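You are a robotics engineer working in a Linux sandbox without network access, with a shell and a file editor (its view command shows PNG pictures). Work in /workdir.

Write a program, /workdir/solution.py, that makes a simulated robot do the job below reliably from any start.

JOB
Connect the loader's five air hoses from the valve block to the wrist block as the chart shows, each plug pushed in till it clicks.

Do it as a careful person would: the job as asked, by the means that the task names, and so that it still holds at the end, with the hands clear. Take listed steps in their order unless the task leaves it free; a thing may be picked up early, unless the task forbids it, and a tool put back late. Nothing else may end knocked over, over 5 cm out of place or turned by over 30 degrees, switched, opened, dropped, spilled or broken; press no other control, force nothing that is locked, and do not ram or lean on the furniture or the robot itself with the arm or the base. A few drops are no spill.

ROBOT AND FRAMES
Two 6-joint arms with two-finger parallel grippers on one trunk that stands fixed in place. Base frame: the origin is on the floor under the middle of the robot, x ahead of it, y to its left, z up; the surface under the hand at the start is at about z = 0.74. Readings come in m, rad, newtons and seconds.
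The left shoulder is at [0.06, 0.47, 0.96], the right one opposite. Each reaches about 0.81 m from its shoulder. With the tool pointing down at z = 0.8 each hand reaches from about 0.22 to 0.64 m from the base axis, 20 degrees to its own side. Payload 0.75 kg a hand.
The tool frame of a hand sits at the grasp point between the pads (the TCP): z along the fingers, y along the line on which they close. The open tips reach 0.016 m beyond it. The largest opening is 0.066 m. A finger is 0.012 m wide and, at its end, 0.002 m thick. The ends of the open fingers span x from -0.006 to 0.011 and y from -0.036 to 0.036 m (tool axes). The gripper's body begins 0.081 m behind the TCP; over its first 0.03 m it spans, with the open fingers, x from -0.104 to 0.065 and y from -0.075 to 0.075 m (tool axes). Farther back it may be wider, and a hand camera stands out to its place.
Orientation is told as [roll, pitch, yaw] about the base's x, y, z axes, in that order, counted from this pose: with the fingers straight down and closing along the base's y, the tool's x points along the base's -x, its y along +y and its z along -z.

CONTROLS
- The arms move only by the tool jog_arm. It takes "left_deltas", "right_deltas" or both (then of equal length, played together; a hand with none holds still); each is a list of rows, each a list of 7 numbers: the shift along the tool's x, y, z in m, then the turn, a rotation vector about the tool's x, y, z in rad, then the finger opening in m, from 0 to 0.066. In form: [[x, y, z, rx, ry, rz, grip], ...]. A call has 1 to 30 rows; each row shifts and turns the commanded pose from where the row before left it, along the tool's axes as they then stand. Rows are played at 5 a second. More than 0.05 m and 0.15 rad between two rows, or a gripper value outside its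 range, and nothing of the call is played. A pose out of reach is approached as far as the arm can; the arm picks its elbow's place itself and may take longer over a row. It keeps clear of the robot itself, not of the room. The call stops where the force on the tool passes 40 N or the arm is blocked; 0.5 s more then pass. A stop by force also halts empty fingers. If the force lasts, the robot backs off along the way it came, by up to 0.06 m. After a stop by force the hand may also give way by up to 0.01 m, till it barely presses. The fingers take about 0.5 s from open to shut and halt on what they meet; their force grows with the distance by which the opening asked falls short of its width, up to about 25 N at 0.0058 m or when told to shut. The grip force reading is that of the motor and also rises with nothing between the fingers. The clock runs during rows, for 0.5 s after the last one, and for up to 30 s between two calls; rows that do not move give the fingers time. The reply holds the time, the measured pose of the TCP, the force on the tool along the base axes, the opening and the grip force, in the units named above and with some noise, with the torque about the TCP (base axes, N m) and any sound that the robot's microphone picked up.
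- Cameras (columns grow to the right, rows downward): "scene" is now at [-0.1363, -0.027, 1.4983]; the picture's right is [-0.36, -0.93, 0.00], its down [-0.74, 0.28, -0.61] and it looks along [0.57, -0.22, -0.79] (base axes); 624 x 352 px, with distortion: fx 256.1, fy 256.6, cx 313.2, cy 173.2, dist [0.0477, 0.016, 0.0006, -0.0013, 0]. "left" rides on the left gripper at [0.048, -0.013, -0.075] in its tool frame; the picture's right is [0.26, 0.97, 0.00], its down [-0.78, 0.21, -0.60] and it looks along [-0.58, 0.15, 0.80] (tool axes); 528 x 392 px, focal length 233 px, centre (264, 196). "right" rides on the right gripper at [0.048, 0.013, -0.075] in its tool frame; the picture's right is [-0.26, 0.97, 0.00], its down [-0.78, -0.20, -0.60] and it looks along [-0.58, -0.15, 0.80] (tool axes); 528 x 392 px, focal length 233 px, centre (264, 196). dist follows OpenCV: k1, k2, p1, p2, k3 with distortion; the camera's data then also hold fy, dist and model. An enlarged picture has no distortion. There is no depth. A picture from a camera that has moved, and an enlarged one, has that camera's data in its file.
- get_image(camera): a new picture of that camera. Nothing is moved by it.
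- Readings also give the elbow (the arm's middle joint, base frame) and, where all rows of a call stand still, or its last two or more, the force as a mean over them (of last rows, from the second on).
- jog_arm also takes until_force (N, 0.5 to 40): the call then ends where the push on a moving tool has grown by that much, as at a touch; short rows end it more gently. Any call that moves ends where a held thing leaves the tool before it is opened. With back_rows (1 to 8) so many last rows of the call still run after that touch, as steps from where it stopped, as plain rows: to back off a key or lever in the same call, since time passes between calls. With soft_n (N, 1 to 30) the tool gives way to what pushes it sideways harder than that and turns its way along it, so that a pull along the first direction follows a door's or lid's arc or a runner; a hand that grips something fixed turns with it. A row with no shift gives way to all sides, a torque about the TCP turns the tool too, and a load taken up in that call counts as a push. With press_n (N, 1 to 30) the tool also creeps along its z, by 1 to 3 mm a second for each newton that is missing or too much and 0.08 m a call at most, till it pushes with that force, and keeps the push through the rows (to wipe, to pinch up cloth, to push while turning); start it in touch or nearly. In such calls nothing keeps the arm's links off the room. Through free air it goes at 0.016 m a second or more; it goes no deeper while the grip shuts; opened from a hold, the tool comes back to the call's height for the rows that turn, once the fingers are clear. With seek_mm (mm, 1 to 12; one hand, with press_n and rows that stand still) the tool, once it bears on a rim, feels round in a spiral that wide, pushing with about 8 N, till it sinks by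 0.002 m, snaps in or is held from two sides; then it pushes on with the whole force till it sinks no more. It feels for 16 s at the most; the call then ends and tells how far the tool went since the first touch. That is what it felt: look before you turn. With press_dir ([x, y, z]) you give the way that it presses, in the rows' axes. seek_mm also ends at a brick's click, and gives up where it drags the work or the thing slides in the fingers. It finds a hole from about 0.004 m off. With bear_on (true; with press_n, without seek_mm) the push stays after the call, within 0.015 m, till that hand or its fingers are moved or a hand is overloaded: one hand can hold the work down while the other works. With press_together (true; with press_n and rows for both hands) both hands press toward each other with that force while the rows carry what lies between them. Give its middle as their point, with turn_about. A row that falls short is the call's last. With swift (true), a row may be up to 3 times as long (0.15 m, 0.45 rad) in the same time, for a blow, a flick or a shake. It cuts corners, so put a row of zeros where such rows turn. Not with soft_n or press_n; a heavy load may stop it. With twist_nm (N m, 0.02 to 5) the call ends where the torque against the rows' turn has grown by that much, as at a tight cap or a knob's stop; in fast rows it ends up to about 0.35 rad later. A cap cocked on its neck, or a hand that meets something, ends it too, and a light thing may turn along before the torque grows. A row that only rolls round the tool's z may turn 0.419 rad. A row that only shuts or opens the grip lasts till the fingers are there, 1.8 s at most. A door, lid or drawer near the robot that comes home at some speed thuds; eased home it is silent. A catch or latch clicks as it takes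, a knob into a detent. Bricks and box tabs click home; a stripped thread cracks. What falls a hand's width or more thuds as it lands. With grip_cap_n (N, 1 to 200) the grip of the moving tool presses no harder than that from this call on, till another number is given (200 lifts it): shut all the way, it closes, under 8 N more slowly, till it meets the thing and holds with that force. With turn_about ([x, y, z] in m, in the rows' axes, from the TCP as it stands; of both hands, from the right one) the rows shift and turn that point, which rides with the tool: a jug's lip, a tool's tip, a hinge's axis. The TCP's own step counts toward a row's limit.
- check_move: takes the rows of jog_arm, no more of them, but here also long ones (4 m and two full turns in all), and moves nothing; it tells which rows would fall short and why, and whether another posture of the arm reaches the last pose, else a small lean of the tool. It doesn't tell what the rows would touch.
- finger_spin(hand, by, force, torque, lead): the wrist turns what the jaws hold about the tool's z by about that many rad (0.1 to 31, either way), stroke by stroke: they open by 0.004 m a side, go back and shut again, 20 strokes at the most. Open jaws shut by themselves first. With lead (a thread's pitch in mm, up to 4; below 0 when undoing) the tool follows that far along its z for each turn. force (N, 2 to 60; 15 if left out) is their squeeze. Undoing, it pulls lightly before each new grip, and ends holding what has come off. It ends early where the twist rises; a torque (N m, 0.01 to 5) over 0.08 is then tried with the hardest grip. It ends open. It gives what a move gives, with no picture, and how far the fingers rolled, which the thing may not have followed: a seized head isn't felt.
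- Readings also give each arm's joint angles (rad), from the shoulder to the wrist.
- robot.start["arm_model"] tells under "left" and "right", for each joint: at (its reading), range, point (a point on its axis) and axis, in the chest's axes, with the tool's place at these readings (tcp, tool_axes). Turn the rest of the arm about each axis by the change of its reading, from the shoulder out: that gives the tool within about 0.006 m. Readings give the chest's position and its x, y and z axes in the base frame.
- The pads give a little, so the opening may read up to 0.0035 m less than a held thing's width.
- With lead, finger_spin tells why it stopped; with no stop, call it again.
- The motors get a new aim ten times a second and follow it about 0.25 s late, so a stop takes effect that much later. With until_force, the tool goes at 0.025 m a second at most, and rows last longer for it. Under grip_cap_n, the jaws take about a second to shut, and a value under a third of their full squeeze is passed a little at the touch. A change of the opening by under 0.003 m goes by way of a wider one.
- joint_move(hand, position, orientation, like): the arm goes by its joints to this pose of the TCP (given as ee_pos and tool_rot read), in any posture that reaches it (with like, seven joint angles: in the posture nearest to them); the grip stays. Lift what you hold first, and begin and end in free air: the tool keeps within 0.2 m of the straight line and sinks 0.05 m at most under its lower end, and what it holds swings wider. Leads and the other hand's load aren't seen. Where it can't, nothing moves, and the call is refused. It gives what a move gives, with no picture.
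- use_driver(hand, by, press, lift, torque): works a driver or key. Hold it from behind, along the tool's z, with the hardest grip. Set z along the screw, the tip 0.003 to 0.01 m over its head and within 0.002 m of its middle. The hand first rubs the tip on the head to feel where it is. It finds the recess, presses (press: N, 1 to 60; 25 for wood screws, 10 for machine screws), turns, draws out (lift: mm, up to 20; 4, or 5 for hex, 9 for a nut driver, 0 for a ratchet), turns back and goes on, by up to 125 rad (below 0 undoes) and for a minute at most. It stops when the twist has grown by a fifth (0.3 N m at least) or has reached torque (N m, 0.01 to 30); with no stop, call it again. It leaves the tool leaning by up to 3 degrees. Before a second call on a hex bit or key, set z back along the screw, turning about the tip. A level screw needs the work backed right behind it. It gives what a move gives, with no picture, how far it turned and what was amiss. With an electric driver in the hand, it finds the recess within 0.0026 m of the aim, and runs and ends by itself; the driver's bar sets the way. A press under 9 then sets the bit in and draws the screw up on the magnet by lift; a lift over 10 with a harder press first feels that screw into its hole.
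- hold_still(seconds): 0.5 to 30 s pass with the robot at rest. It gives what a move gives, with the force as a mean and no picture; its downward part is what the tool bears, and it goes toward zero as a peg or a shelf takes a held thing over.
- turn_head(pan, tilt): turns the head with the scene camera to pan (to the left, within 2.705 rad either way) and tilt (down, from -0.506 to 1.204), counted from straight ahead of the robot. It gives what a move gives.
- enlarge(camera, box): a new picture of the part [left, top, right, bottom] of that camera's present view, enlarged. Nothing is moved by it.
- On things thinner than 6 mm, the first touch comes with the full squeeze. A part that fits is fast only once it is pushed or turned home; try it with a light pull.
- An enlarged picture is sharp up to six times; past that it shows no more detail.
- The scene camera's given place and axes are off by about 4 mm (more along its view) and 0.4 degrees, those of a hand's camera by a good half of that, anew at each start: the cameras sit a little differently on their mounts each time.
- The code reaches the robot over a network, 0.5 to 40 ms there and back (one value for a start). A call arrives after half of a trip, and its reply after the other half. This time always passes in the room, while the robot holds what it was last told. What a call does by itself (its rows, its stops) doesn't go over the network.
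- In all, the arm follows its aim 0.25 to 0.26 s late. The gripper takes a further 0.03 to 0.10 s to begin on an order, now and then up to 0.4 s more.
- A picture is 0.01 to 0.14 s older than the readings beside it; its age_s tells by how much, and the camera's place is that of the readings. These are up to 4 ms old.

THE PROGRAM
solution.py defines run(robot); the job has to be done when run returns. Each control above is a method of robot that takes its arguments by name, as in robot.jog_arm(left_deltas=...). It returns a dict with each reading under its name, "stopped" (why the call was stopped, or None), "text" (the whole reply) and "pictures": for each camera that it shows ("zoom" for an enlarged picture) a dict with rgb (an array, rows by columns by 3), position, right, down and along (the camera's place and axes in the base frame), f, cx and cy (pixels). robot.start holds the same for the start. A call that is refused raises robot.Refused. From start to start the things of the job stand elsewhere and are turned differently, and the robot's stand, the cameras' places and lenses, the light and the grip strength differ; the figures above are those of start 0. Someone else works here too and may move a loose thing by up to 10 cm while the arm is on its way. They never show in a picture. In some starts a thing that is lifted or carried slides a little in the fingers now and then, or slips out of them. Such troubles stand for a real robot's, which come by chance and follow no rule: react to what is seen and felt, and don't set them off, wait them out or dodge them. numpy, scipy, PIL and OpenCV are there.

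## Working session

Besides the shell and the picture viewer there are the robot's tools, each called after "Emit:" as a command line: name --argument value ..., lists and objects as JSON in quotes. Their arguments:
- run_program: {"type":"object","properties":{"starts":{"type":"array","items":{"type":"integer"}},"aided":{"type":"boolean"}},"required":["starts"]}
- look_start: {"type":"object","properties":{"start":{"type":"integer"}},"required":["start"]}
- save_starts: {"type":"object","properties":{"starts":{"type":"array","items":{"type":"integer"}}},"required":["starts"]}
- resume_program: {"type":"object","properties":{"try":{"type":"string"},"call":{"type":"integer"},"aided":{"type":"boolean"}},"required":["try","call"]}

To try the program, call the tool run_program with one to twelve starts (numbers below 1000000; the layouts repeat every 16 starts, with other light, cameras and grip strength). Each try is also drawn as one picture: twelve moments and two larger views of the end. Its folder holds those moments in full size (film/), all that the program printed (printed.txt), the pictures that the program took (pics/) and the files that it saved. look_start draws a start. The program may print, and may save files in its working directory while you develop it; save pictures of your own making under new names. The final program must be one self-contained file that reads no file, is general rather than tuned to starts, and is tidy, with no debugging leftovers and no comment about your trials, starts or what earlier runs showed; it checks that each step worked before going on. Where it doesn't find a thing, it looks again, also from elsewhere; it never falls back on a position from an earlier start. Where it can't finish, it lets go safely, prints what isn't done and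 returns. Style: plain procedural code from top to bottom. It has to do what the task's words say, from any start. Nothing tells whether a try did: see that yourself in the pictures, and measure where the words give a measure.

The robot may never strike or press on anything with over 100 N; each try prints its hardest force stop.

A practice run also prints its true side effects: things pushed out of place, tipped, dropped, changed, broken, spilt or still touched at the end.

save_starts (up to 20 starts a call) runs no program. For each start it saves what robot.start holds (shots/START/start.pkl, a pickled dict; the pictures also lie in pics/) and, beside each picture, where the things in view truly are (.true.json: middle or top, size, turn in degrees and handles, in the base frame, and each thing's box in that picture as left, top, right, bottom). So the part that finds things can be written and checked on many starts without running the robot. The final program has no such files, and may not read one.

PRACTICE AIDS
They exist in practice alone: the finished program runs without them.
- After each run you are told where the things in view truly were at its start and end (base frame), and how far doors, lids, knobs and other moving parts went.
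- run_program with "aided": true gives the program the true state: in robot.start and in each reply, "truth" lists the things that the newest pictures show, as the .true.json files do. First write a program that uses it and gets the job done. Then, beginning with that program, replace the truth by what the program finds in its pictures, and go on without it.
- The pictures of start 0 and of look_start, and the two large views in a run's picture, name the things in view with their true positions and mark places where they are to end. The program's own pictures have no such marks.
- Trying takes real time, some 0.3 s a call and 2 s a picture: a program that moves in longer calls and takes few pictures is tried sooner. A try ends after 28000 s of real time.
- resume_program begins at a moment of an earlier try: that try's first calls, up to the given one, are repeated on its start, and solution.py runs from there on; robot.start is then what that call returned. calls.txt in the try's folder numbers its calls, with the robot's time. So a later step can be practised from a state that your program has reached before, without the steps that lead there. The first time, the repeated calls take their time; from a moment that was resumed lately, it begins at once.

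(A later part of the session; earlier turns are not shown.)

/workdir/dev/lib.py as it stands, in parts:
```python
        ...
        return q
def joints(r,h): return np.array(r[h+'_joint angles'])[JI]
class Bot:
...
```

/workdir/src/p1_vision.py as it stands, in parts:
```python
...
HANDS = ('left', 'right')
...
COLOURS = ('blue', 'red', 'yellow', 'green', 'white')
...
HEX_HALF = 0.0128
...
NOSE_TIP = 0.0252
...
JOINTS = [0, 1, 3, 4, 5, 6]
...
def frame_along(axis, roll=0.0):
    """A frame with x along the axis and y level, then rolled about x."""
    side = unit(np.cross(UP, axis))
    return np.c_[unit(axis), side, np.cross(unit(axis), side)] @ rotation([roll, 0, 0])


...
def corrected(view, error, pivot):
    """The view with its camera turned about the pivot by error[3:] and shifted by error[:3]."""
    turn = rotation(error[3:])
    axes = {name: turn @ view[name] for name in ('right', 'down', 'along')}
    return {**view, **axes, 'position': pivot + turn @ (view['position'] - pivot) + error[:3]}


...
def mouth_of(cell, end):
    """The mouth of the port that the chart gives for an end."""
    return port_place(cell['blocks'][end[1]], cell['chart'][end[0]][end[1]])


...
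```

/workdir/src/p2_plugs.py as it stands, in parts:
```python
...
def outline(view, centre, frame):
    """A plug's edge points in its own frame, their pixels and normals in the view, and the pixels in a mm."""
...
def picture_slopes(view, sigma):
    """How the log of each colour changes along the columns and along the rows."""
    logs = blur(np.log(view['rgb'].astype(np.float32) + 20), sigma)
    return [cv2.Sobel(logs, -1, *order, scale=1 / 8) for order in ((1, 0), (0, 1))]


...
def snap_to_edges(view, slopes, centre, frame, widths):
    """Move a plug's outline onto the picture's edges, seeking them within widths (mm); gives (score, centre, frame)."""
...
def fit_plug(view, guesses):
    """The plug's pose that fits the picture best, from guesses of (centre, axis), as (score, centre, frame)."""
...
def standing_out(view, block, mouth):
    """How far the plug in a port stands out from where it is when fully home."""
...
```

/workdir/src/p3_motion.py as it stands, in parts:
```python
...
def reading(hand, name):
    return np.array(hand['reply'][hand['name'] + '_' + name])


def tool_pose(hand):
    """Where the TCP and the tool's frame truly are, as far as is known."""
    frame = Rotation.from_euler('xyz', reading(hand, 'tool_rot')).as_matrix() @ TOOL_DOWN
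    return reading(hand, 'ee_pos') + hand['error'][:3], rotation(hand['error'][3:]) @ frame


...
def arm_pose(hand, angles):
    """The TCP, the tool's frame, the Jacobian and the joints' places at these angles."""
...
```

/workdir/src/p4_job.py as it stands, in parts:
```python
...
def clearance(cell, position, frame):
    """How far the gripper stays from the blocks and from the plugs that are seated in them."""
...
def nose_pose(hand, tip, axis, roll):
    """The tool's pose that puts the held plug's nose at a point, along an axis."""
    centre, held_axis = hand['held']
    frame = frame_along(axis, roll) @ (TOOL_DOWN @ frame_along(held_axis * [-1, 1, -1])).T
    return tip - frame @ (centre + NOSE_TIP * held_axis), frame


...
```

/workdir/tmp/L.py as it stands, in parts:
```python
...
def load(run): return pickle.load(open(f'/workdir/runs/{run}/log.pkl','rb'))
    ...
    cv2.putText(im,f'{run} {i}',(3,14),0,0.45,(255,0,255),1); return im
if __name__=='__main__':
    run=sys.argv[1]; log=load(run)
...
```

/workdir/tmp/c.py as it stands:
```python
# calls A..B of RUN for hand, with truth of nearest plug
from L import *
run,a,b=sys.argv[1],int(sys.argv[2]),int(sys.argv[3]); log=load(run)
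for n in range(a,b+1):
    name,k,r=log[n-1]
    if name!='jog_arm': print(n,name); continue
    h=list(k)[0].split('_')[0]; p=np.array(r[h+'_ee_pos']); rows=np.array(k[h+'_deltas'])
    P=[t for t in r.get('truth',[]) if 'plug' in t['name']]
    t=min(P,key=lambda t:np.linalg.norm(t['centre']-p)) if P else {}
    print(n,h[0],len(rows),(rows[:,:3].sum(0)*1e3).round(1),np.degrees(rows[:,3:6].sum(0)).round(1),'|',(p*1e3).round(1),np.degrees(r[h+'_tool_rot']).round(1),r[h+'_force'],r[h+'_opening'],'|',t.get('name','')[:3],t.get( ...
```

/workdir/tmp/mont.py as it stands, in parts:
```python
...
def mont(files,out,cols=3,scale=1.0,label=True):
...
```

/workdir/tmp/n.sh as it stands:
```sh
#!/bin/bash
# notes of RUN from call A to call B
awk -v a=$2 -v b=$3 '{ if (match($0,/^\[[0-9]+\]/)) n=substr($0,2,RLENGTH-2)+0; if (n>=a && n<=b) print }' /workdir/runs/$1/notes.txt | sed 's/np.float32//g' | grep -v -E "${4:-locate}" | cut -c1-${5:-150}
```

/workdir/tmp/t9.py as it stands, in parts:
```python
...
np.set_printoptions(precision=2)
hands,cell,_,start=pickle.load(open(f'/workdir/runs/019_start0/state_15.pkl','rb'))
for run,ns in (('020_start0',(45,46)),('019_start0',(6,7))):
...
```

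```bash
cd /workdir/tmp; cat > t10.py <<'EOF'
from L import *
import re
np.set_printoptions(precision=1)
for run in ['019_start0']+[f'022_start{k}' for k in (1,2,3,4)]:
    log=load(run); st=sorted(glob.glob(f'/workdir/runs/{run}/state_*.pkl'))[0]; hands,cell,_,start=pickle.load(open(st,'rb'))
    L=open(f'/workdir/runs/{run}/notes.txt').read().split('\n')
    for h in hands:
        h['robot']=types.SimpleNamespace(start=start); D=[]
        for a,b in zip(L,L[1:]):
            if f"error {h['name']}" in b and 'locate' in a and int(a.split()[-1])>=14:
                n=int(b[1:b.index(']')]); e=np.array([float(x) for x in re.findall(r'-?\d+\.\d*',b)]); e[:3]/=1e3; e[3:]=np.radians(e[3:])
                m=n-1
                while log[m-1][0]!='jog_arm': m-=1
                q=np.array(log[m-1][2][h['name']+'_joint angles'])[JOINTS]; tcp,R,J,P=arm_pose(h,q); D.append((e,J,R,tcp,P))
        E=np.array([d[0] for d in D]); W=np.r_[[1e3]*3,[180/np.pi*2]*3]
        A=np.vstack([d[1]*W[:,None] for d in D]); y=(E*W).ravel(); dq=np.linalg.lstsq(A,y,rcond=None)[0]
        # predict from first measurement only
        dq0=np.linalg.solve(D[0][1],D[0][0]); p0=np.array([d[1]@dq0 for d in D])
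        U=np.r_[[1e3]*3,[180/np.pi]*3]
        print(run,h['name'],len(D),'mean',E.mean(0)*U,'const',E.std(0)*U,'joint',(E-np.array([d[1]@dq for d in D])).std(0)*U,'dq',np.degrees(dq),'| first: const',np.sqrt(((E-E[0])**2).mean(0))[:3]*1e3,'joint',np.sqrt(((E-p0)**2).mean(0))[:3]*1e3)
EOF
python3 t10.py
```

```text
019_start0 left 5 mean [ 3.3 -0.4 -0.9  3.4 -1.1 -1.4] const [0.8 0.6 0.8 0.1 0.  0.1] joint [0.9 0.6 0.9 0.1 0.1 0.1] dq [ 0.6  1.3 -2.  -2.6  2.5 -0.6] | first: const [1.2 0.8 1.2] joint [1.3 0.9 1.2]
019_start0 right 2 mean [-0.7  3.8  3.6  0.1 -1.4  1.3] const [0.4 0.1 0.1 0.  0.  0.2] joint [0.3 0.2 0.2 0.  0.1 0.1] dq [ 0.6 -0.6  0.6 -1.5 -1.   0.5] | first: const [0.6 0.1 0.1] joint [0.4 0.3 0.3]
022_start1 left 5 mean [-5.6  0.7 -1.5 -1.3  1.5 -0.2] const [1.2 0.6 0.5 0.2 0.2 0.3] joint [0.5 0.3 0.3 0.1 0.1 0.2] dq [-0.3 -0.8  1.4  2.5 -1.  -1.4] | first: const [1.5 0.6 0.8] joint [0.8 0.5 0.2]
022_start1 right 5 mean [ -2.6 -11.6  -4.6   1.3   2.3  -5. ] const [0.9 0.6 0.4 0.1 0.1 0. ] joint [0.4 0.4 0.2 0.1 0.1 0.1] dq [-1.2 -0.2  0.6  2.8  1.2  2. ] | first: const [1.5 1.  0.8] joint [0.5 0.4 0.3]
022_start2 left 2 mean [ 5.  -7.4  2.7 -0.9  0.2 -0.1] const [0.4 0.5 0.1 0.1 0.1 0. ] joint [0.8 1.6 0.8 0.1 0.  0.1] dq [-0.2  1.  -2.3  0.8 -0.1 -0.7] | first: const [0.6 0.7 0.2] joint [4.7 5.6 2.1]
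022_start2 right 6 mean [  9.5 -14.1   0.6   2.5   2.4  -5.9] const [0.7 1.7 0.8 0.3 0.8 0.5] joint [1.6 0.6 0.6 0.2 0.3 0.3] dq [-2.7  0.3 -1.5  4.2  1.8  0.7] | first: const [0.7 1.8 0.8] joint [2.4 1.2 2.2]
022_start3 left 2 mean [ 3.5  1.9 -6.8  0.1  1.3 -0.2] const [2.4 1.1 1.8 0.1 0.2 0.3] joint [1.6 1.1 1.8 0.2 0.  0.3] dq [-0.8  1.  -0.9  1.9  0.3 -2. ] | first: const [3.4 1.6 2.5] joint [2.7 1.6 2.4]
022_start3 right 4 mean [-11.2   2.    6.2   0.4  -1.8   0.6] const [1.6 0.9 0.5 0.3 0.3 0.4] joint [1.1 0.6 1.6 0.1 0.4 0.2] dq [ 1.5 -2.5  3.3 -2.2 -1.9  2.8] | first: const [2.7 1.1 0.5] joint [1.6 0.6 1.9]
022_start4 left 7 mean [-3.1 -8.6  2.5 -0.4 -3.  -1.5] const [1.7 1.4 1.  0.5 0.2 0.6] joint [0.8 1.8 1.1 0.4 0.2 0.4] dq [ 1.5 -0.6  1.3 -3.1 -2.6  2.1] | first: const [1.7 1.7 1.1] joint [1.  2.5 1.1]
022_start4 right 5 mean [-2.1 -4.  -0.7  3.1 -0.6 -2.6] const [1.  0.9 0.9 0.2 0.3 0.4] joint [2.1 0.8 0.5 0.2 0.3 0.5] dq [-0.6 -1.3  2.3  0.2 -2.6  3.4] | first: const [1.  0.9 1.4] joint [2.2 0.9 0.8]
```

```bash
cd /workdir && tmp/n.sh 022_start4 152 200 "locate|check|risk|ring|near" 130; tmp/n.sh 022_start4 200 447 "locate|check|risk|ring|near|glide|push [2468] |push 1[024]|touch" 130; cd tmp; python3 c.py 022_start4 183 196 | cut -c1-200
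```

```text
[154] plugs 
[155] plan ('green', 0) left pitch 20.0 roll 8.0 cost 0.7227
[158] close 0.5672 [-4.91  -1.327  1.946] [ 2.09  -4.327  1.946] [-0.301  0.954 -0.004]
[159] plan ('green', 0) left pitch 20.0 roll 8.0 cost 0.7111
[161] close 0.4302 [-3.522  6.043 -2.182] [ 3.478 -2.957 -0.236] [-0.309  0.951  0.029]
[164]   touch [ 0.286 -0.191 -7.417] [ 5.4 -9.1 -3.7]
[165]   touch [ 0.189  0.826 -7.337] [ 5.3 -8.2 -1. ]
[166] gripped 0.0158 32.7 [-2.445  1.304 20.959]
[168] hold 0.5299 [ 2.332  2.221 18.304] [-0.949  0.024  0.314] 0.0158
[168] insert ('green', 0) roll -16.0
[171] error left [-4.256 -8.649  3.366] [ 0.339 -3.03  -0.535]
[173]   glide -0.03 [-32.424   0.303   1.854] [-5.1  3.7  1.8] None
[174] hold 0.6321 [ 5.016  1.561 15.86 ] [-0.984  0.002  0.176] 0.0141
[174] sight [ 1.464 -0.578 -0.839] nose [-34.548   0.044   6.179]
[175]   glide -0.023 [-23.555   0.586  -0.509] [-7.6  6.4  1.5] None
[176]   glide -0.017 [-17.642   0.184   1.051] [-8.   6.2  1.1] None
[177]   glide -0.012 [-12.401  -0.509   0.138] [-7.8  5.5  0.9] None
[178] hold 0.6363 [ 5.402  1.364 15.26 ] [-0.983  0.005  0.184] 0.0141
[178] sight [ 0.861  3.262 -1.149] nose [-12.033   2.715  -0.672]
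[179]   glide -0.008 [-8.831  0.699 -0.868] [-7.7  6.6  0.9] None
[180]   glide -0.005 [-4.955 -0.255 -0.412] [-7.7  6.8  0.9] None
[181]   glide -0.002 [-2.468  0.344 -0.406] [-8.5  6.6  1. ] None
[182]   glide 0.001 [1.992 0.179 0.374] [-7.7  6.5  0.9] None
[183]   glide 0.004 [ 2.608 -0.067 -1.139] [-7.   5.3  0.7] None
[184]   glide 0.006 [ 4.347 -0.255 -1.207] [-12.6   9.7   1.5] None
[185]   push 2 [ 5.609 -0.498 -1.253] [-10.6   5.4   3.3] 0.0141 None
[186]   push 4 [ 5.69  -0.493 -1.301] [-19.   11.6   1.7] 0.0141 None
[187]   push 6 [ 6.012 -0.629 -1.382] [-9.1 -0.5  6. ] 0.0141 None
[188]   push 8 [ 6.129 -0.667 -1.451] [-10.1  -1.4   6. ] 0.0141 None
[189]   push 10 [ 6.132 -0.746 -1.451] [-14.   -0.1   3.9] 0.0141 None
[190]   push 12 [ 6.448 -0.664 -1.624] [-11.7  -3.7   4.2] 0.0141 None
[191]   push 14 [ 6.586 -0.639 -1.575] [-17.1  -1.5   1.4] 0.0141 None
[192]   push 16 [ 6.752 -0.614 -1.584] [-10.5  -8.6   3.5] 0.014 None
[193]   push 18 [ 6.753 -0.714 -1.584] [-21.3  -1.7  -0.9] 0.014 None
[194]   push 20 [ 6.853 -0.814 -1.584] [-23.   -3.4  -2.7] 0.014 None
[195] STOP left stopped in row 4 (left hand): the arm was blocked (hand on something outside); the commanded pose is now the measu
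[198]   glide -0.03 [-34.642  -2.737   5.857] [-3.6  2.3 -1.4] None
[199] hold 0.6271 [ 5.504  1.361 14.708] [-0.98   0.005  0.201] 0.0141
[199] sight [ 0.268 -0.332 -0.943] nose [-34.579  -3.044   4.998]
[200]   glide -0.023 [-22.231  -3.258   7.987] [-7.7  6.9  1.7] None
[203] hold 0.6292 [ 5.627  1.527 14.992] [-0.981  0.005  0.196] 0.0141
[203] sight [-0.196 -0.081  0.829] nose [-12.005   0.217   1.38 ]
[217]   push 16 [ 6.912 -0.785 -1.604] [-15.7  -3.4  -1. ] 0.014 None
[218]   push 18 [ 7.01  -0.946 -1.697] [-22.1  -0.7  -0.8] 0.014 None
[219]   push 20 [ 7.013 -0.924 -1.696] [-18.6  -5.9  -2.9] 0.014 None
[220] STOP left stopped in row 4 (left hand): the arm was blocked (hand on something outside); the commanded pose is now the measu
[224] hold 0.6339 [ 5.622  1.297 15.006] [-0.978  0.006  0.21 ] 0.0141
[224] sight [ 0.335 -0.1   -0.848] nose [-34.893  -2.536   4.256]
[228] hold 0.6159 [ 5.556  1.644 15.041] [-0.978  0.007  0.209] 0.0141
[228] sight [-0.221 -0.092  1.117] nose [-12.655  -0.065   1.6  ]
[242]   push 16 [ 7.583 -0.758 -1.488] [-18.5  -1.4  -2.7] 0.0141 None
[243]   push 18 [ 7.868 -0.77  -1.563] [-14.1  -7.7  -2.2] 0.014 None
[244]   push 20 [ 7.868 -0.87  -1.563] [-17.6  -6.1  -3.7] 0.014 None
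[245] STOP left stopped in row 4 (left hand): the arm was blocked (hand on something outside); the commanded pose is now the measu
[249] hold 0.6298 [ 6.185  1.3   14.424] [-0.976  0.007  0.219] 0.0141
[249] sight [-0.034 -0.018 -1.127] nose [-34.79   -2.947   4.204]
[253] hold 0.6164 [ 5.535  1.488 15.13 ] [-0.978  0.009  0.21 ] 0.0141
[253] sight [-0.139 -0.181  1.173] nose [-10.717   0.158  -0.443]
[267]   push 16 [ 7.853 -1.035 -1.535] [-10.5  -7.9   2. ] 0.014 None
[268]   push 18 [ 7.854 -1.135 -1.535] [-20.4  -2.9  -1.6] 0.014 None
[269]   push 20 [ 7.822 -1.096 -1.589] [-19.9  -4.7  -3.8] 0.014 None
[270] STOP left stopped in row 4 (left hand): the arm was blocked (hand on something outside); the commanded pose is now the measu
[274] hold 0.6289 [ 6.063  1.443 14.367] [-0.977  0.013  0.215] 0.0141
[274] sight [-0.051  0.002 -0.733] nose [-35.899   1.143   0.66 ]
[278] hold 0.6332 [ 5.576  1.376 15.203] [-0.977  0.009  0.212] 0.0141
[278] sight [-0.138  0.287  0.857] nose [-11.144   0.397   0.964]
[292]   push 16 [ 7.853 -0.665 -1.112] [-11.6  -7.9   2.5] 0.014 None
[293]   push 18 [ 7.853 -0.765 -1.112] [-22.6  -1.5   0.1] 0.014 None
[294]   push 20 [ 7.854 -0.906 -1.104] [-19.5  -4.7  -1.5] 0.014 None
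[295] STOP left stopped in row 4 (left hand): the arm was blocked (hand on something outside); the commanded pose is now the measu
[299] hold 0.6285 [ 5.538  1.415 14.706] [-0.969  0.004  0.248] 0.0141
[299] sight [ 0.175 -0.237 -1.296] nose [-34.431  -3.683   3.965]
[303] hold 0.6387 [ 5.823  1.781 14.699] [-0.969  0.013  0.246] 0.0141
[303] sight [ 0.085 -0.559  1.172] nose [-12.604  -2.042   1.995]
[322] == after ('green', 0) FAILED 355.5
[326] plugs 
[327] plan ('red', 0) left pitch 26.0 roll 0.0 cost 0.002
[330] close 0.616 [-7.312  3.272 -2.873] [-0.312 -0.728 -2.873] [-0.158  0.987  0.03 ]
[331] plan ('red', 0) left pitch 26.0 roll 0.0 cost 0.002
[333] close 0.6273 [ 0.271 -0.259  3.574] [ 2.271 -5.259  0.702] [-0.163  0.986  0.029]
[339] gripped 0.0161 33.3 [-2.032  0.614 15.479]
[341] hold 0.6521 [-2.271  2.14  14.533] [-0.907  0.013  0.42 ] 0.016
[341] insert ('red', 0) roll 0.0
[344] error left [-0.891 -8.611  1.607] [-0.449 -3.111 -1.459]
[347] hold 0.6137 [-1.874  1.428 14.444] [-0.907  0.014  0.42 ] 0.016
[347] sight [-1.447 -2.988 -0.415] nose [-34.96   -0.962  -0.823]
[351] hold 0.5674 [-2.085  1.828 15.138] [-0.918  0.002  0.396] 0.016
[351] sight [-0.37   0.413  0.821] nose [-12.222   0.018   1.428]
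[365]   push 16 [ 9.517 -0.803 -1.314] [-18.1   1.1  -4.1] 0.016 None
[366]   push 18 [ 9.794 -0.867 -1.279] [-20.5  -0.2  -4.8] 0.016 None
[367]   push 20 [10.624 -1.131 -0.812] [-21.7   0.7  -6. ] 0.016 None
[368]   push 22 [11.945 -0.915  0.957] [-26.3   3.3  -6.8] 0.016 None
[369]   push 24 [12.443 -1.1    1.052] [-27.4   1.2  -7.6] 0.016 None
[370]   eased [12.397 -0.749  0.749] [-12.3   7.3   2.4]
[374] hold 0.6467 [ 0.399  1.639 17.357] [-0.885  0.02   0.465] 0.0141
[374] sight [ 0.092  0.405 -0.117] nose [-35.058  -0.375   1.42 ]
[378] hold 0.6405 [-0.299  1.728 17.28 ] [-0.888  0.017  0.46 ] 0.0141
[378] sight [-0.819 -1.343 -0.347] nose [-15.622   0.076  -2.77 ]
[392]   push 16 [10.189 -0.507 -1.18 ] [-22.7   4.7  -4.7] 0.014 None
[393]   push 18 [10.916 -0.596 -1.121] [-22.2   2.9  -5.8] 0.014 None
[394]   push 20 [12.339 -0.547 -1.164] [-19.2  -0.3  -6.8] 0.014 None
[395] HEARD snap
[395]   push 22 [13.337 -0.502 -0.953] [-28.1   5.6  -6. ] 0.014 snap
[396]   push 24 [13.406 -0.644 -1.016] [-30.6   4.5  -6.9] 0.014 None
[397]   eased [12.947 -0.098 -1.031] [-11.7   7.4   0.3]
[399] == after ('red', 0) seated 443.5
[403] plugs 
[404] plan ('white', 0) left pitch 26.0 roll 0.0 cost 0.4226
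[407] close 0.6174 [-9.632 -5.847 -1.566] [ 1.368 -2.847 -1.566] [-0.318  0.947  0.03 ]
[408] plan ('white', 0) left pitch 26.0 roll 0.0 cost 0.4226
[410] close 0.59 [0.716 0.558 2.477] [ 2.716 -5.442  0.911] [-0.326  0.945  0.024]
[416] gripped 0.016 32.6 [-2.668  1.38  16.269]
[418] hold 0.599 [-3.21   2.129 15.816] [-0.909  0.006  0.418] 0.016
[418] insert ('white', 0) roll -16.0
[421] error left [ -5.336 -11.502   4.204] [ 0.035 -2.737 -0.638]
[424] hold 0.5905 [-3.383  1.216 15.297] [-0.905 -0.001  0.425] 0.0141
[424] sight [ 0.009  0.016 -1.34 ] nose [-31.742   0.529  -4.245]
[428] hold 0.6044 [-3.007  1.485 14.992] [-0.907 -0.002  0.421] 0.0141
[428] sight [0.302 0.488 0.468] nose [-10.973  -0.189   1.072]
[442]   push 16 [11.086 -1.067 -0.814] [-17.6   0.8  -2.4] 0.0141 None
[443] HEARD snap
[443]   push 18 [12.205 -1.23  -0.946] [-21.7   2.8  -5.1] 0.0141 snap
[444] STOP left stopped in row 4 (left hand): the arm was blocked; the commanded pose is now the measured one []
[446] == after ('white', 0) seated 496.9
183 l 1 [-2.  -0.   0.5] [0.1 0.1 0. ] | [501.   45.2 798.3] [-16.3  -7.1   3.2] [-7.0, 5.3, 0.7] 0.0141 | gre [0.493, 0.036, 0.787] -95.0 86 
184 l 1 [-3.4 -0.2 -0.3] [ 0.1 -0.1  0. ] | [502.8  45.1 798.3] [-16.3  -6.9   3. ] [-12.6, 9.7, 1.5] 0.0141 | gre [0.495, 0.036, 0.787] -95.0 86 
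185 l 4 [-8.2  3.7 -2.2] [ 0.  -0.7 -0.5] | [504.1  44.9 798.3] [-16.3  -6.8   2.9] [-10.6, 5.4, 3.3] 0.0141 | gre [0.497, 0.036, 0.787] -95.0 86 
186 l 4 [-8.   3.9 -2.3] [ 0.  -0.8 -0.5] | [504.2  44.8 798.3] [-16.2  -6.7   3.1] [-19.0, 11.6, 1.7] 0.0141 | gre [0.497, 0.036, 0.787] -95.0 86 
187 l 4 [-6.8  3.9 -2.4] [ 0.  -0.8 -0.4] | [504.5  44.6 798.2] [-16.2  -6.8   3.2] [-9.1, -0.5, 6.0] 0.0141 | gre [0.497, 0.036, 0.787] -95.0 86 
188 l 4 [-7.1  4.  -2.5] [ 0.1 -0.7 -0.4] | [504.6  44.6 798.1] [-16.3  -6.8   3.2] [-10.1, -1.4, 6.0] 0.0141 | gre [0.497, 0.036, 0.787] -95.0 86 
189 l 4 [-6.9  4.  -2.5] [ 0.  -0.7 -0.4] | [504.6  44.5 798.1] [-16.3  -6.8   3.3] [-14.0, -0.1, 3.9] 0.0141 | gre [0.497, 0.036, 0.787] -95.0 86 
190 l 4 [-6.8  4.1 -2.6] [ 0.  -0.7 -0.4] | [504.9  44.6 797.9] [-16.3  -6.9   3.3] [-11.7, -3.7, 4.2] 0.0141 | gre [0.497, 0.036, 0.787] -94.0 86 
191 l 4 [-7.1  4.  -2.6] [ 0.  -0.7 -0.4] | [505.   44.6 797.9] [-16.4  -7.    3.4] [-17.1, -1.5, 1.4] 0.0141 | gre [0.497, 0.036, 0.787] -94.0 86 
192 l 4 [-7.   4.  -2.6] [-0.  -0.7 -0.3] | [505.1  44.6 797.8] [-16.4  -7.2   3.4] [-10.5, -8.6, 3.5] 0.014 | gre [0.497, 0.036, 0.787] -94.0 86 
193 l 4 [-7.1  3.9 -2.6] [-0.  -0.6 -0.4] | [505.1  44.5 797.8] [-16.4  -7.2   3.4] [-21.3, -1.7, -0.9] 0.014 | gre [0.497, 0.036, 0.787] -94.0 86 
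194 l 4 [-6.9  4.  -2.7] [-0.  -0.6 -0.4] | [505.2  44.4 797.8] [-16.4  -7.2   3.4] [-23.0, -3.4, -2.7] 0.014 | gre [0.497, 0.036, 0.787] -94.0 86 
195 l 4 [-7.   4.  -2.7] [-0.  -0.6 -0.4] | [504.7  45.  798.1] [-16.3  -7.2   3.4] [-4.7, 3.5, 1.9] 0.0141 | gre [0.497, 0.036, 0.786] -94.0 86 
196 l 7 [24.8  0.6 -3.4] [0. 0. 0.] | [481.8  47.6 788.5] [-15.8  -6.8   3.3] [9.8, -7.8, -3.0] 0.0141 | gre [0.474, 0.038, 0.777] -95.0 86 
```

```bash
cd /workdir/tmp; cat > holds.py <<'EOF'
from L import *
import re
num=lambda s:np.array([float(x) for x in re.findall(r'-?\d+\.\d*(?:e-?\d+)?',s)])
def samples(runs):
    S=[]
    for run in runs:
        log=load(run); st=sorted(glob.glob(f'/workdir/runs/{run}/state_*.pkl'))[0]; hands,cell,_,start=pickle.load(open(st,'rb'))
        err={}; end=None; k=0
        for l in open(f'/workdir/runs/{run}/notes.txt'):
            m=re.match(r'\[(\d+)\] +(\w+) (.*)',l)
            if not m: continue
            n,key,rest=int(m[1]),m[2],m[3]
            if key=='error': e=num(rest); err[rest.split()[0]]=np.r_[e[:3]/1e3,np.radians(e[3:])]
            if key in('insert','again'): end=eval(rest[:rest.index(')')+1]); k=0
            if key=='hold': hold=num(rest)
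            if key=='sight' and not rest.startswith('None'):
                name=log[n-1][1]['camera']; r=log[n-2][2]; v=num(rest); err[name][:3]+=v[:3]/1e3; k+=1
                h={'name':name,'reply':r,'error':err[name].copy()}; p,F=tool_pose(h)
                c=p+F@hold[1:4]/1e3; ax=F@hold[4:7]
                t=min([t for t in log[n-1][2]['truth'] if 'plug' in t['name']],key=lambda t:np.linalg.norm(t['centre']-c))
                mouth=mouth_of(cell,end); tm=np.array([0.5145,round((mouth[1]-cell['ty'] if 'ty' in cell else mouth[1])/0.004)*0.004,0.785])
                S.append(dict(run=run,n=n,k=k,hand=name,end=end,hold=hold,est=c-mouth,axis=ax,true=np.array(t['centre'])-[0.002,0,0]-tm,tilt=t['tilt']-90,c=c,mouth=mouth,cell=cell,
                              view=corrected(view(run,log,n),h['error'],reading(h,'ee_pos')),F=F,p=p))
    return S
if __name__=='__main__':
    np.set_printoptions(precision=1)
    S=samples(sys.argv[1:])
    for run in sys.argv[1:]:
        for hand in HANDS:
            T=[s for s in S if s['run']==run and s['hand']==hand and s['k']<=2]
            D=np.array([np.r_[(s['est']-s['true'])*1e3,np.degrees(s['axis'][2])-s['tilt']] for s in T])
            print(run,hand,len(T),'mean',D.mean(0),'sd',D.std(0),'tilt errs',D[:,3].round(0).astype(int).tolist())
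EOF
python3 holds.py 019_start0 022_start1 022_start2 022_start3 022_start4
```

```text
019_start0 left 8 mean [ 0.3  0.1 -1.7  2.5] sd [0.6 0.4 0.5 0.3] tilt errs [2, 2, 2, 3, 2, 3, 2, 3]
019_start0 right 10 mean [ 1.1 -0.3 -1.6  2.8] sd [0.5 0.6 0.5 0.3] tilt errs [3, 3, 3, 3, 2, 2, 3, 2, 3, 3]
022_start1 left 11 mean [ 2.1  0.  -2.3  0.9] sd [0.6 0.8 0.8 2.3] tilt errs [-1, 0, 2, 2, 2, 2, 2, 2, 2, 3, -5]
022_start1 right 10 mean [ 1.4 -1.2 -1.   1.6] sd [1.  0.3 0.5 0.4] tilt errs [1, 2, 1, 1, 2, 2, 1, 2, 2, 2]
022_start2 left 4 mean [ 1.9 -7.4 -2.5  2. ] sd [0.4 0.1 0.3 0.2] tilt errs [2, 2, 2, 2]
022_start2 right 18 mean [ 1.7 -9.3 -1.7  2. ] sd [1.1 0.7 0.7 0.6] tilt errs [2, 3, 2, 2, 3, 3, 1, 2, 2, 2, 3, 2, 2, 2, 1, 0, 2, 2]
022_start3 left 10 mean [ 2.  -7.5 -1.9  1.7] sd [0.4 0.7 0.4 0.7] tilt errs [1, 1, 1, 1, 2, 3, 2, 2, 3, 2]
022_start3 right 10 mean [ 2.6 -3.7 -1.8  2.4] sd [0.8 0.6 0.3 0.3] tilt errs [2, 2, 3, 3, 2, 3, 3, 3, 2, 2]
022_start4 left 12 mean [ 1.  -0.1 -2.5  2.9] sd [0.5 0.6 0.5 0.7] tilt errs [3, 3, 4, 3, 2, 4, 2, 3, 2, 3, 3, 3]
022_start4 right 10 mean [ 1.4 -4.8 -2.2  3. ] sd [0.8 0.4 0.3 0.2] tilt errs [3, 3, 3, 3, 3, 3, 4, 3, 3, 3]
```

```bash
cd /workdir/tmp; cat > t11.py <<'EOF'
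import L
from holds import *
np.set_printoptions(precision=2)
S=[s for s in samples(['019_start0']+[f'022_start{k}' for k in (1,2,3,4)]) if s['k']<=2 and s['hold'][3]<21.5 and s['hold'][0]>0.55]
print(len(S))
for s in S:
    s['slopes']=picture_slopes(s['view'],1.0)
    sc,c,F=max([snap_to_edges(s['view'],s['slopes'],s['c'],frame_along(s['axis'],r),(0.7,0.5,0.35,0.25)) for r in np.radians(range(0,60,7))],key=lambda f:f[0]); s['fit']=(c,F)
def ev(P,T=S):
    L.HEX_RADIUS,L.HEX_HALF,L.NOSE_RADIUS,L.NOSE_TIP,a,b,L.FERRULE_END=np.array(P)/1e3; L.FERRULE_RADII=(a,b); R=[]
    for s in T:
        sc,c,F=snap_to_edges(s['view'],s['slopes'],*s['fit'],(0.5,0.35,0.25,0.25))
        R.append(np.r_[sc*100,((c-s['mouth']-s['true'])*1e3)[[0,2]],np.degrees(F[2,0])-s['tilt']])
    return np.array(R)
P0=np.array([8.8,12.8,3.3,25.2,5.6,4.6,-21.1]); R=ev(P0); print('base',R.mean(0),R.std(0))
for i,nm in enumerate('hexR hexH noseR noseT f0 f1 fend'.split()):
    for d in (-0.3,0.3):
        P=P0.copy(); P[i]+=d*(2 if i in(3,6) else 1); R=ev(P); print(nm,d,R.mean(0),R.std(0))
ims=[]
for s in S[::14][:6]:
    ev(P0,[s]); v=s['view']; im=cv2.resize(v['rgb'][...,::-1].copy(),None,fx=2,fy=2,interpolation=cv2.INTER_CUBIC)
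    _,px,_,_=outline(v,*s['fit'])
    for p in px: cv2.circle(im,tuple(np.round((p*2-0.5)*8).astype(int)),8,(255,0,255),-1,shift=3)
    c=(px.mean(0)*2).astype(int); x0,y0=max(0,c[0]-230),max(0,c[1]-290); ims.append(im[y0:y0+600,x0:x0+460])
mont(ims,'a.png',3)
EOF
time python3 t11.py
```

```text
81
base [62.21  1.35 -1.79  2.25] [2.67 0.86 0.62 0.84]
hexR -0.3 [59.42 -0.64 -0.26  1.44] [3.09 0.87 0.69 0.86]
hexR 0.3 [62.47  3.48 -3.4   3.02] [2.87 0.88 0.66 0.9 ]
hexH -0.3 [61.83  1.   -1.57  2.7 ] [2.83 0.81 0.6  0.87]
hexH 0.3 [61.23  1.72 -2.01  1.88] [2.41 0.89 0.66 0.85]
noseR -0.3 [61.88  1.41 -1.79  2.41] [2.52 0.87 0.62 0.85]
noseR 0.3 [62.17  1.29 -1.78  2.1 ] [2.82 0.86 0.63 0.84]
noseT -0.3 [61.6   1.44 -1.8   2.52] [2.42 0.89 0.61 0.89]
noseT 0.3 [61.73  1.27 -1.77  2.05] [2.82 0.88 0.63 0.88]
f0 -0.3 [61.91  1.26 -1.68  2.04] [2.85 0.88 0.61 0.81]
f0 0.3 [59.83  1.42 -1.85  2.37] [3.17 0.93 0.64 0.81]
f1 -0.3 [62.07  1.24 -1.71  2.19] [2.75 0.88 0.61 0.84]
f1 0.3 [61.56  1.39 -1.81  2.26] [2.8  0.9  0.63 0.84]
fend -0.3 [62.02  1.39 -1.81  2.27] [2.64 0.88 0.62 0.83]
fend 0.3 [62.44  1.35 -1.79  2.25] [2.62 0.87 0.62 0.84]
real	1m0.051s
user	0m58.385s
sys	0m1.139s
```

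View /workdir/tmp/a.png

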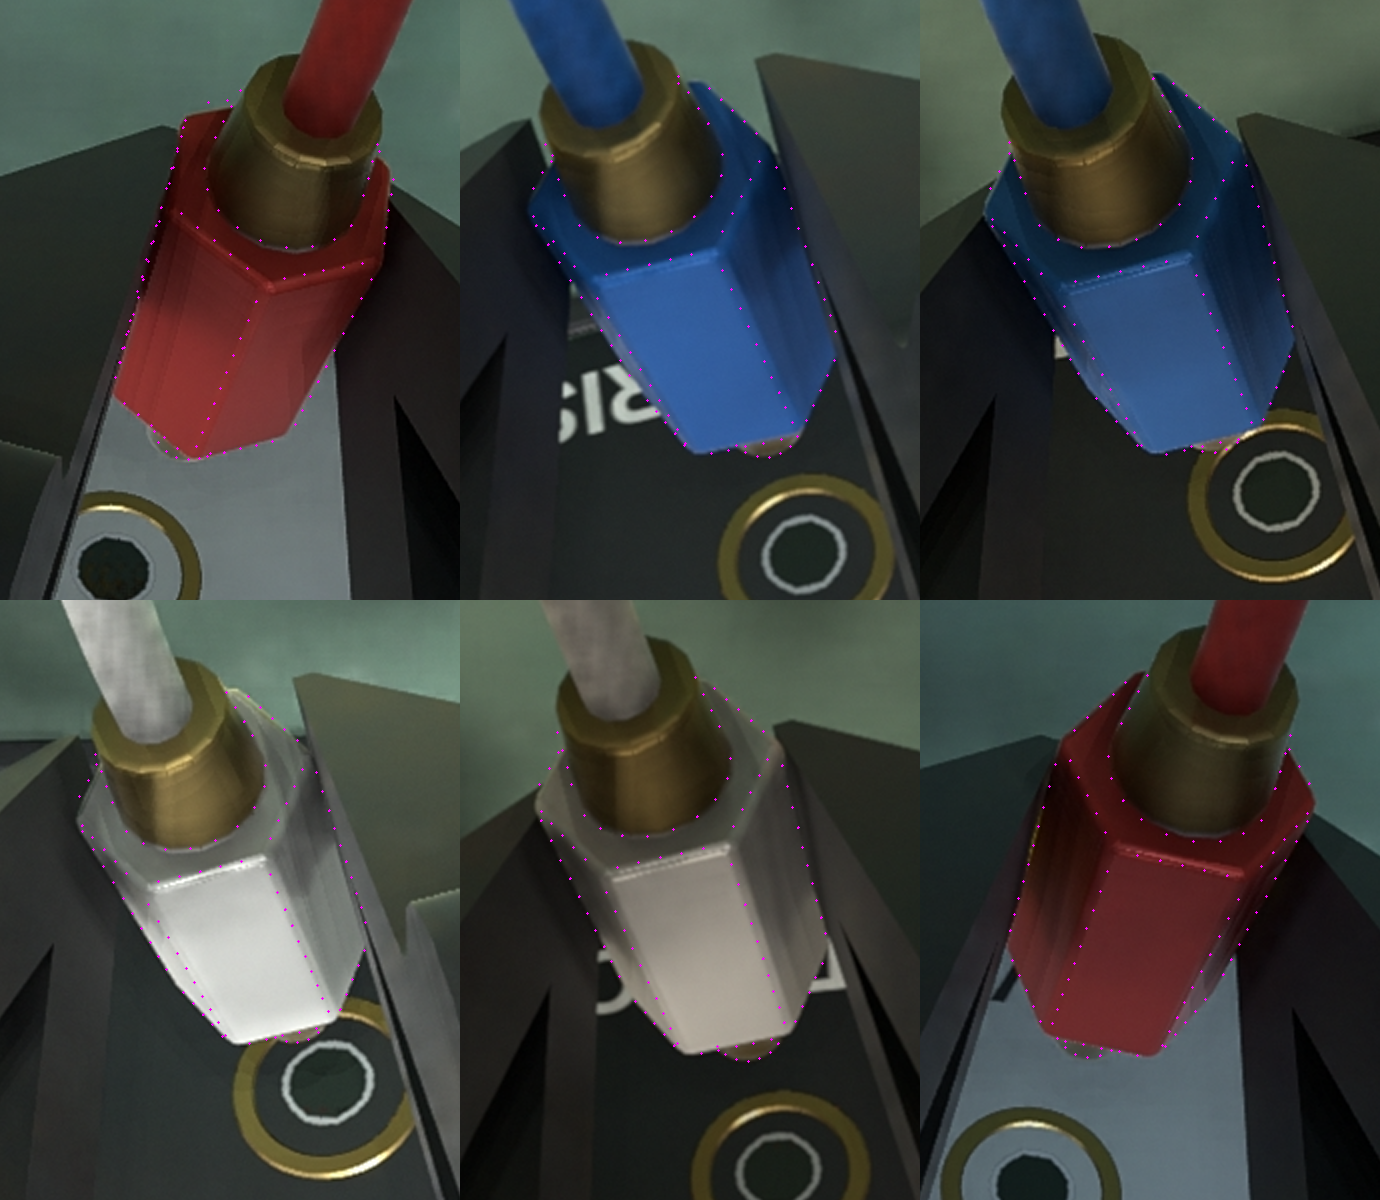

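```bash
cd /workdir/tmp; python3 - <<'EOF'
s=open('t11.py').read(); s=s[:s.index('P0=')]
s+='''
for P in ([8.5,13,3.5,26,5.3,4.35,-20.5],[8.55,13,3.4,25.5,5.3,4.35,-20.5],[8.5,13.2,3.4,25.8,5.3,4.35,-20.5],[8.5,13.2,3.3,26.2,5.3,4.35,-20.5],[8.5,13.4,3.3,26,5.3,4.35,-20.8],[8.6,13.3,3.4,26,5.3,4.35,-20.8],[8.5,13.0,3.2,26.5,5.3,4.35,-20.5]):
    R=ev(P)
    for s_ in S[:0]: pass
    print(P,R.mean(0),R.std(0))
'''
s=s.replace("(0.5,0.35,0.25,0.25))","(0.7,0.5,0.35,0.25,0.25,0.25))")
open('t12.py','w').write(s)
EOF
python3 t12.py
```

```text
81
[8.5, 13, 3.5, 26, 5.3, 4.35, -20.5] [60.83 -1.07  0.    0.53] [2.81 0.92 0.71 0.88]
[8.55, 13, 3.4, 25.5, 5.3, 4.35, -20.5] [61.59 -0.56 -0.34  0.84] [2.83 0.89 0.69 0.82]
[8.5, 13.2, 3.4, 25.8, 5.3, 4.35, -20.5] [61.05 -0.81 -0.16  0.34] [2.78 0.91 0.76 0.75]
[8.5, 13.2, 3.3, 26.2, 5.3, 4.35, -20.5] [60.75 -0.87 -0.13  0.25] [2.8  0.92 0.75 0.78]
[8.5, 13.4, 3.3, 26, 5.3, 4.35, -20.8] [60.32 -0.71 -0.21  0.04] [2.88 0.91 0.74 0.72]
[8.6, 13.3, 3.4, 26, 5.3, 4.35, -20.8] [60.64 -0.11 -0.7   0.36] [2.84 0.91 0.65 0.69]
[8.5, 13.0, 3.2, 26.5, 5.3, 4.35, -20.5] [60.63 -1.04 -0.01  0.52] [2.77 0.92 0.71 0.92]
```

```bash
cd /workdir && sed -i 's/^HEX_RADIUS = .*/HEX_RADIUS = 0.00852/; s/^HEX_HALF = .*/HEX_HALF = 0.0133/; s/^NOSE_RADIUS = .*/NOSE_RADIUS = 0.00335/; s/^NOSE_TIP = .*/NOSE_TIP = 0.0259/; s/^FERRULE_RADII = .*/FERRULE_RADII = (0.0053, 0.00435)/; s/^FERRULE_END = .*/FERRULE_END = -0.0206/' src/p1_vision.py; tmp/n.sh 022_start4 447 463 "locate|check" 170;  tmp/n.sh 022_start4 510 517 "locate|check" 170; cd tmp; cat > t13.py <<'EOF'
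from holds import *
np.set_printoptions(precision=1)
# touch sequences
for run in ['019_start0']+[f'022_start{k}' for k in (1,2,3,4)]:
    out=[];cur=[]
    for l in open(f'/workdir/runs/{run}/notes.txt'):
        if ' touch ' in l: v=num(l); cur.append(f'{v[2]:.0f}/{v[5]:.0f}')
        if ' hold ' in l and cur: out.append(' '.join(cur)+f' h{num(l)[3]:.0f}'); cur=[]
    print(run,' | '.join(out))
# standing out with new model
for run in ['020_start0','021_start0']+[f'022_start{k}' for k in (1,2,3,4)]:
    log=load(run); cell=pickle.load(open(sorted(glob.glob(f'/workdir/runs/{run}/state_*.pkl'))[0],'rb'))[1]
    ns=[i+1 for i,(n,k,r) in enumerate(log) if n=='enlarge'][-2:]
    print(run,[np.array([1e3*standing_out(view(run,log,n),cell['blocks'][side],mouth_of(cell,(c,side))) for c in COLOURS]) for side,n in enumerate(ns)])
# clearance at home
S=[s for s in samples(['019_start0']+[f'022_start{k}' for k in (1,2,3,4)]) if s['k']==2]; o=[]
for s in S:
    sc,c,F=fit_plug(s['view'],[(s['c'],s['axis'])]); h={'held':(s['F'].T@(c-s['p']),s['F'].T@F[:,0])}; b=s['cell']['blocks'][s['end'][1]]; ahead=b['frame'][:,0]
    pose=nose_pose(h,s['mouth']+(NOSE_TIP-HEX_HALF)*ahead,ahead,0)
    o.append((round(1e3*clearance({**s['cell'],'seated':set()},*pose),1),s['run'][-1],s['n'],(h['held'][0]*1e3).round(0).tolist(),round(np.degrees(np.arcsin(h['held'][1][2]))),round(float(sc),2)))
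o.sort(); print(*o[:6],sep='\n'); print(o[len(o)//2],o[-1]); print(sorted(x[3][2] for x in o)); print(sorted(x[5] for x in o)[:8])
EOF
python3 t13.py; python3 L.py 022_start4 452 460 515 158 161 168
```

```text
[450] plugs 
     ('red', 1) [ 0.377 -0.26 ] -88 gap 9 risk 1.06 
     ('white', 1) [ 0.362 -0.235] -96 gap 10 risk 1.06 
     ('blue', 1) [ 0.27  -0.248] -84 gap 81 risk 1.06 
     ('blue', 0) [0.224 0.214] 92 gap 100 risk 1.06
[451] plan ('red', 1) right pitch 26.0 roll 0.0 cost 0.0
[454] near [((0.90405434), {'blue': (0.1), 'yellow': (0.059805814), 'green': (0.01667154), 'white': (0.010359302)})]
[454] == after ('red', 1) FAILED 506.5
[458] plugs 
     ('white', 1) [ 0.361 -0.235] -96 gap 11 risk 1.00 
     ('blue', 1) [ 0.27  -0.248] -84 gap 81 risk 1.00 
     ('blue', 0) [0.224 0.214] 92 gap 100 risk 1.00 
     ('red', 1) [ 0.377 -0.26 ] -88 gap 9 risk 1.00
[459] plan ('white', 1) right pitch 26.0 roll 0.0 cost 0.078
[462] near [((0.91363585), {'blue': (0.0746875), 'red': (0.010455477), 'yellow': (0.06066585), 'green': (0.020506954)})]
[462] == after ('white', 1) FAILED 516.9
[513] plugs 
     ('red', 1) [ 0.377 -0.26 ] -88 gap 9 risk 1.00 
     ('white', 1) [ 0.361 -0.235] -96 gap 11 risk 1.00 
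     ('blue', 0) [0.228 0.171] 108 gap 100 risk 1.00
[514] plan ('red', 1) right pitch 26.0 roll 0.0 cost 0.0
[517] near [((0.9301109), {'blue': (0.1), 'yellow': (0.059769854), 'green': (0.016478768), 'white': (0.009359303)})]
[517] == after ('red', 1) FAILED 578.5
019_start0 -7/7 h19 | -7/3 -5/6 -5/9 h18 | -5/2 -3/2 -1/3 -1/7 h15 | -6/3 -2/3 -2/8 h19 | -6/1 -4/7 -4/15 h19 | -6/3 -3/4 -3/10 h18 | -7/3 -3/2 -1/6 -1/13 h13 | -6/2 -3/4 -3/12 h17 | -8/1 -7/3 h23
022_start1 -7/2 -5/6 -5/9 h14 | -6/2 -2/2 -1/7 -1/9 h13 | -15/1 -4/1 -1/3 -1/8 h14 | -6/3 -5/7 -5/10 h18 | -5/2 -1/2 -1/9 h15 | -6/2 -1/2 -1/6 h14 | -6/3 -3/3 -1/8 -1/14 h14 | -5/3 -2/2 -0/7 -0/15 h14 | -7/2 -4/1 -1/3 -0/7 h13 | -10/2 -8/3 -5/2 -2/3 1/2 3/8 4/11 h19 | -9/-3 h25
022_start2 -7/2 -7/10 h20 | -7/3 -5/6 -5/10 h19 | -7/7 -7/16 h21 | -4/5 -4/6 h18 | -7/6 h22 | -7/3 -5/4 -5/10 h20 | -7/7 -7/14 h22 | -4/0 -3/4 h18 | -9/8 h23 | -9/5 h29 | -6/3 -4/3 -1/3 1/7 2/15 -7/5 -6/10 h22
022_start3 -10/5 h22 | -12/16 h26 | -4/2 -1/1 0/3 2/5 2/8 h12 | -5/2 -3/2 -0/2 1/7 1/14 h11 | -7/2 -5/8 -5/18 h19 | -6/1 -3/2 -1/2 2/5 2/11 h12 | -6/5 -6/12 h19 | -7/-5 -6/-4 -3/-3 -3/-0 h18 | -6/4 -6/15 h18 | -7/2 -4/2 -1/2 1/4 1/10 h13
022_start4 -11/7 h21 | -5/2 -2/4 -2/9 h16 | -6/2 -4/3 -3/8 h16 | -7/-4 -7/-1 h18 | -6/2 -3/2 0/3 2/3 3/6 4/8 -5/-2 -2/-1 -2/3 h15 | -5/2 -2/4 -2/9 h16 | -6/1 -4/3 -3/8 h16 | -8/4 -6/6 -6/9 h20 | -9/6 h22 | -8/2 -6/4 -6/8 h19 | -7/2 -5/7 -5/13 h18
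020_start0 [array([-0.2,  5.8,  1. ,  0.6,  2.6]), array([0.2, 0.4, 0.4, 0.6, 0.8])]
021_start0 [array([-0.4,  0.8,  1. ,  0.2,  0.2]), array([0.2, 0.8, 0.2, 0.8, 0.6])]
022_start1 [array([-1. , -0.8, -1. , -1. , -0.2]), array([-0.4, -0.6,  0. , -0.4,  0. ])]
022_start2 [array([-0.4, -0.6,  0. ,  0.4,  0.2]), array([ 0. , -0.4,  0.4,  0. ,  0.2])]
022_start3 [array([-1.6, -1.2, -1.2, -1.2,  0. ]), array([-0.4, -1.2, -0.8, -0.8, -0.4])]
022_start4 [array([0. , 1. , 0.6, 0.8, 0.6]), array([ 0.6, -0.8,  0.6,  1.2,  0.2])]
(np.float64(0.1), '4', 178, [5.0, 2.0, 15.0], 13, 0.58)
(np.float64(5.4), '3', 180, [-1.0, -1.0, 9.0], 27, 0.6)
(np.float64(5.6), '3', 271, [-1.0, -2.0, 9.0], 26, 0.57)
(np.float64(5.8), '3', 133, [-1.0, -2.0, 9.0], 26, 0.63)
(np.float64(5.9), '1', 350, [-1.0, -2.0, 11.0], 28, 0.63)
(np.float64(6.5), '0', 295, [-1.0, 3.0, 11.0], 25, 0.63)
(np.float64(9.4), '1', 193, [-3.0, -2.0, 15.0], 26, 0.66) (np.float64(14.8), '2', 459, [-3.0, -3.0, 27.0], 25, 0.58)
[9.0, 9.0, 9.0, 11.0, 11.0, 11.0, 11.0, 11.0, 12.0, 12.0, 12.0, 12.0, 13.0, 13.0, 13.0, 13.0, 13.0, 13.0, 15.0, 15.0, 15.0, 15.0, 15.0, 15.0, 15.0, 15.0, 16.0, 16.0, 16.0, 16.0, 16.0, 16.0, 16.0, 16.0, 16.0, 17.0, 17.0, 17.0, 17.0, 18.0, 18.0, 19.0, 19.0, 19.0, 19.0, 21.0, 23.0, 23.0, 23.0, 24.0, 27.0]
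[0.53, 0.53, 0.53, 0.54, 0.54, 0.55, 0.56, 0.57][ WARN:0@0.701] global loadsave.cpp:275 findDecoder imread_('/workdir/runs/022_start4/v0452.png'): can't open/read file: check file path/integrity
[ WARN:0@0.701] global loadsave.cpp:275 findDecoder imread_('/workdir/runs/022_start4/v0460.png'): can't open/read file: check file path/integrity
[ WARN:0@0.701] global loadsave.cpp:275 findDecoder imread_('/workdir/runs/022_start4/v0515.png'): can't open/read file: check file path/integrity
Traceback (most recent call last):
  File "/workdir/tmp/L.py", line 20, in <module>
    else: mont([f'/workdir/runs/{run}/v{int(n):04d}.png' for n in sys.argv[2:]],'/workdir/tmp/a.png',3)
          ~~~~^^^^^^^^^^^^^^^^^^^^^^^^^^^^^^^^^^^^^^^^^^^^^^^^^^^^^^^^^^^^^^^^^^^^^^^^^^^^^^^^^^^^^^^^^
  File "/workdir/tmp/mont.py", line 9, in mont
    h=max(i.shape[0] for i in ims); w=max(i.shape[1] for i in ims)
  File "/workdir/tmp/mont.py", line 9, in <genexpr>
    h=max(i.shape[0] for i in ims); w=max(i.shape[1] for i in ims)
          ^^^^^^^
AttributeError: 'NoneType' object has no attribute 'shape'
```

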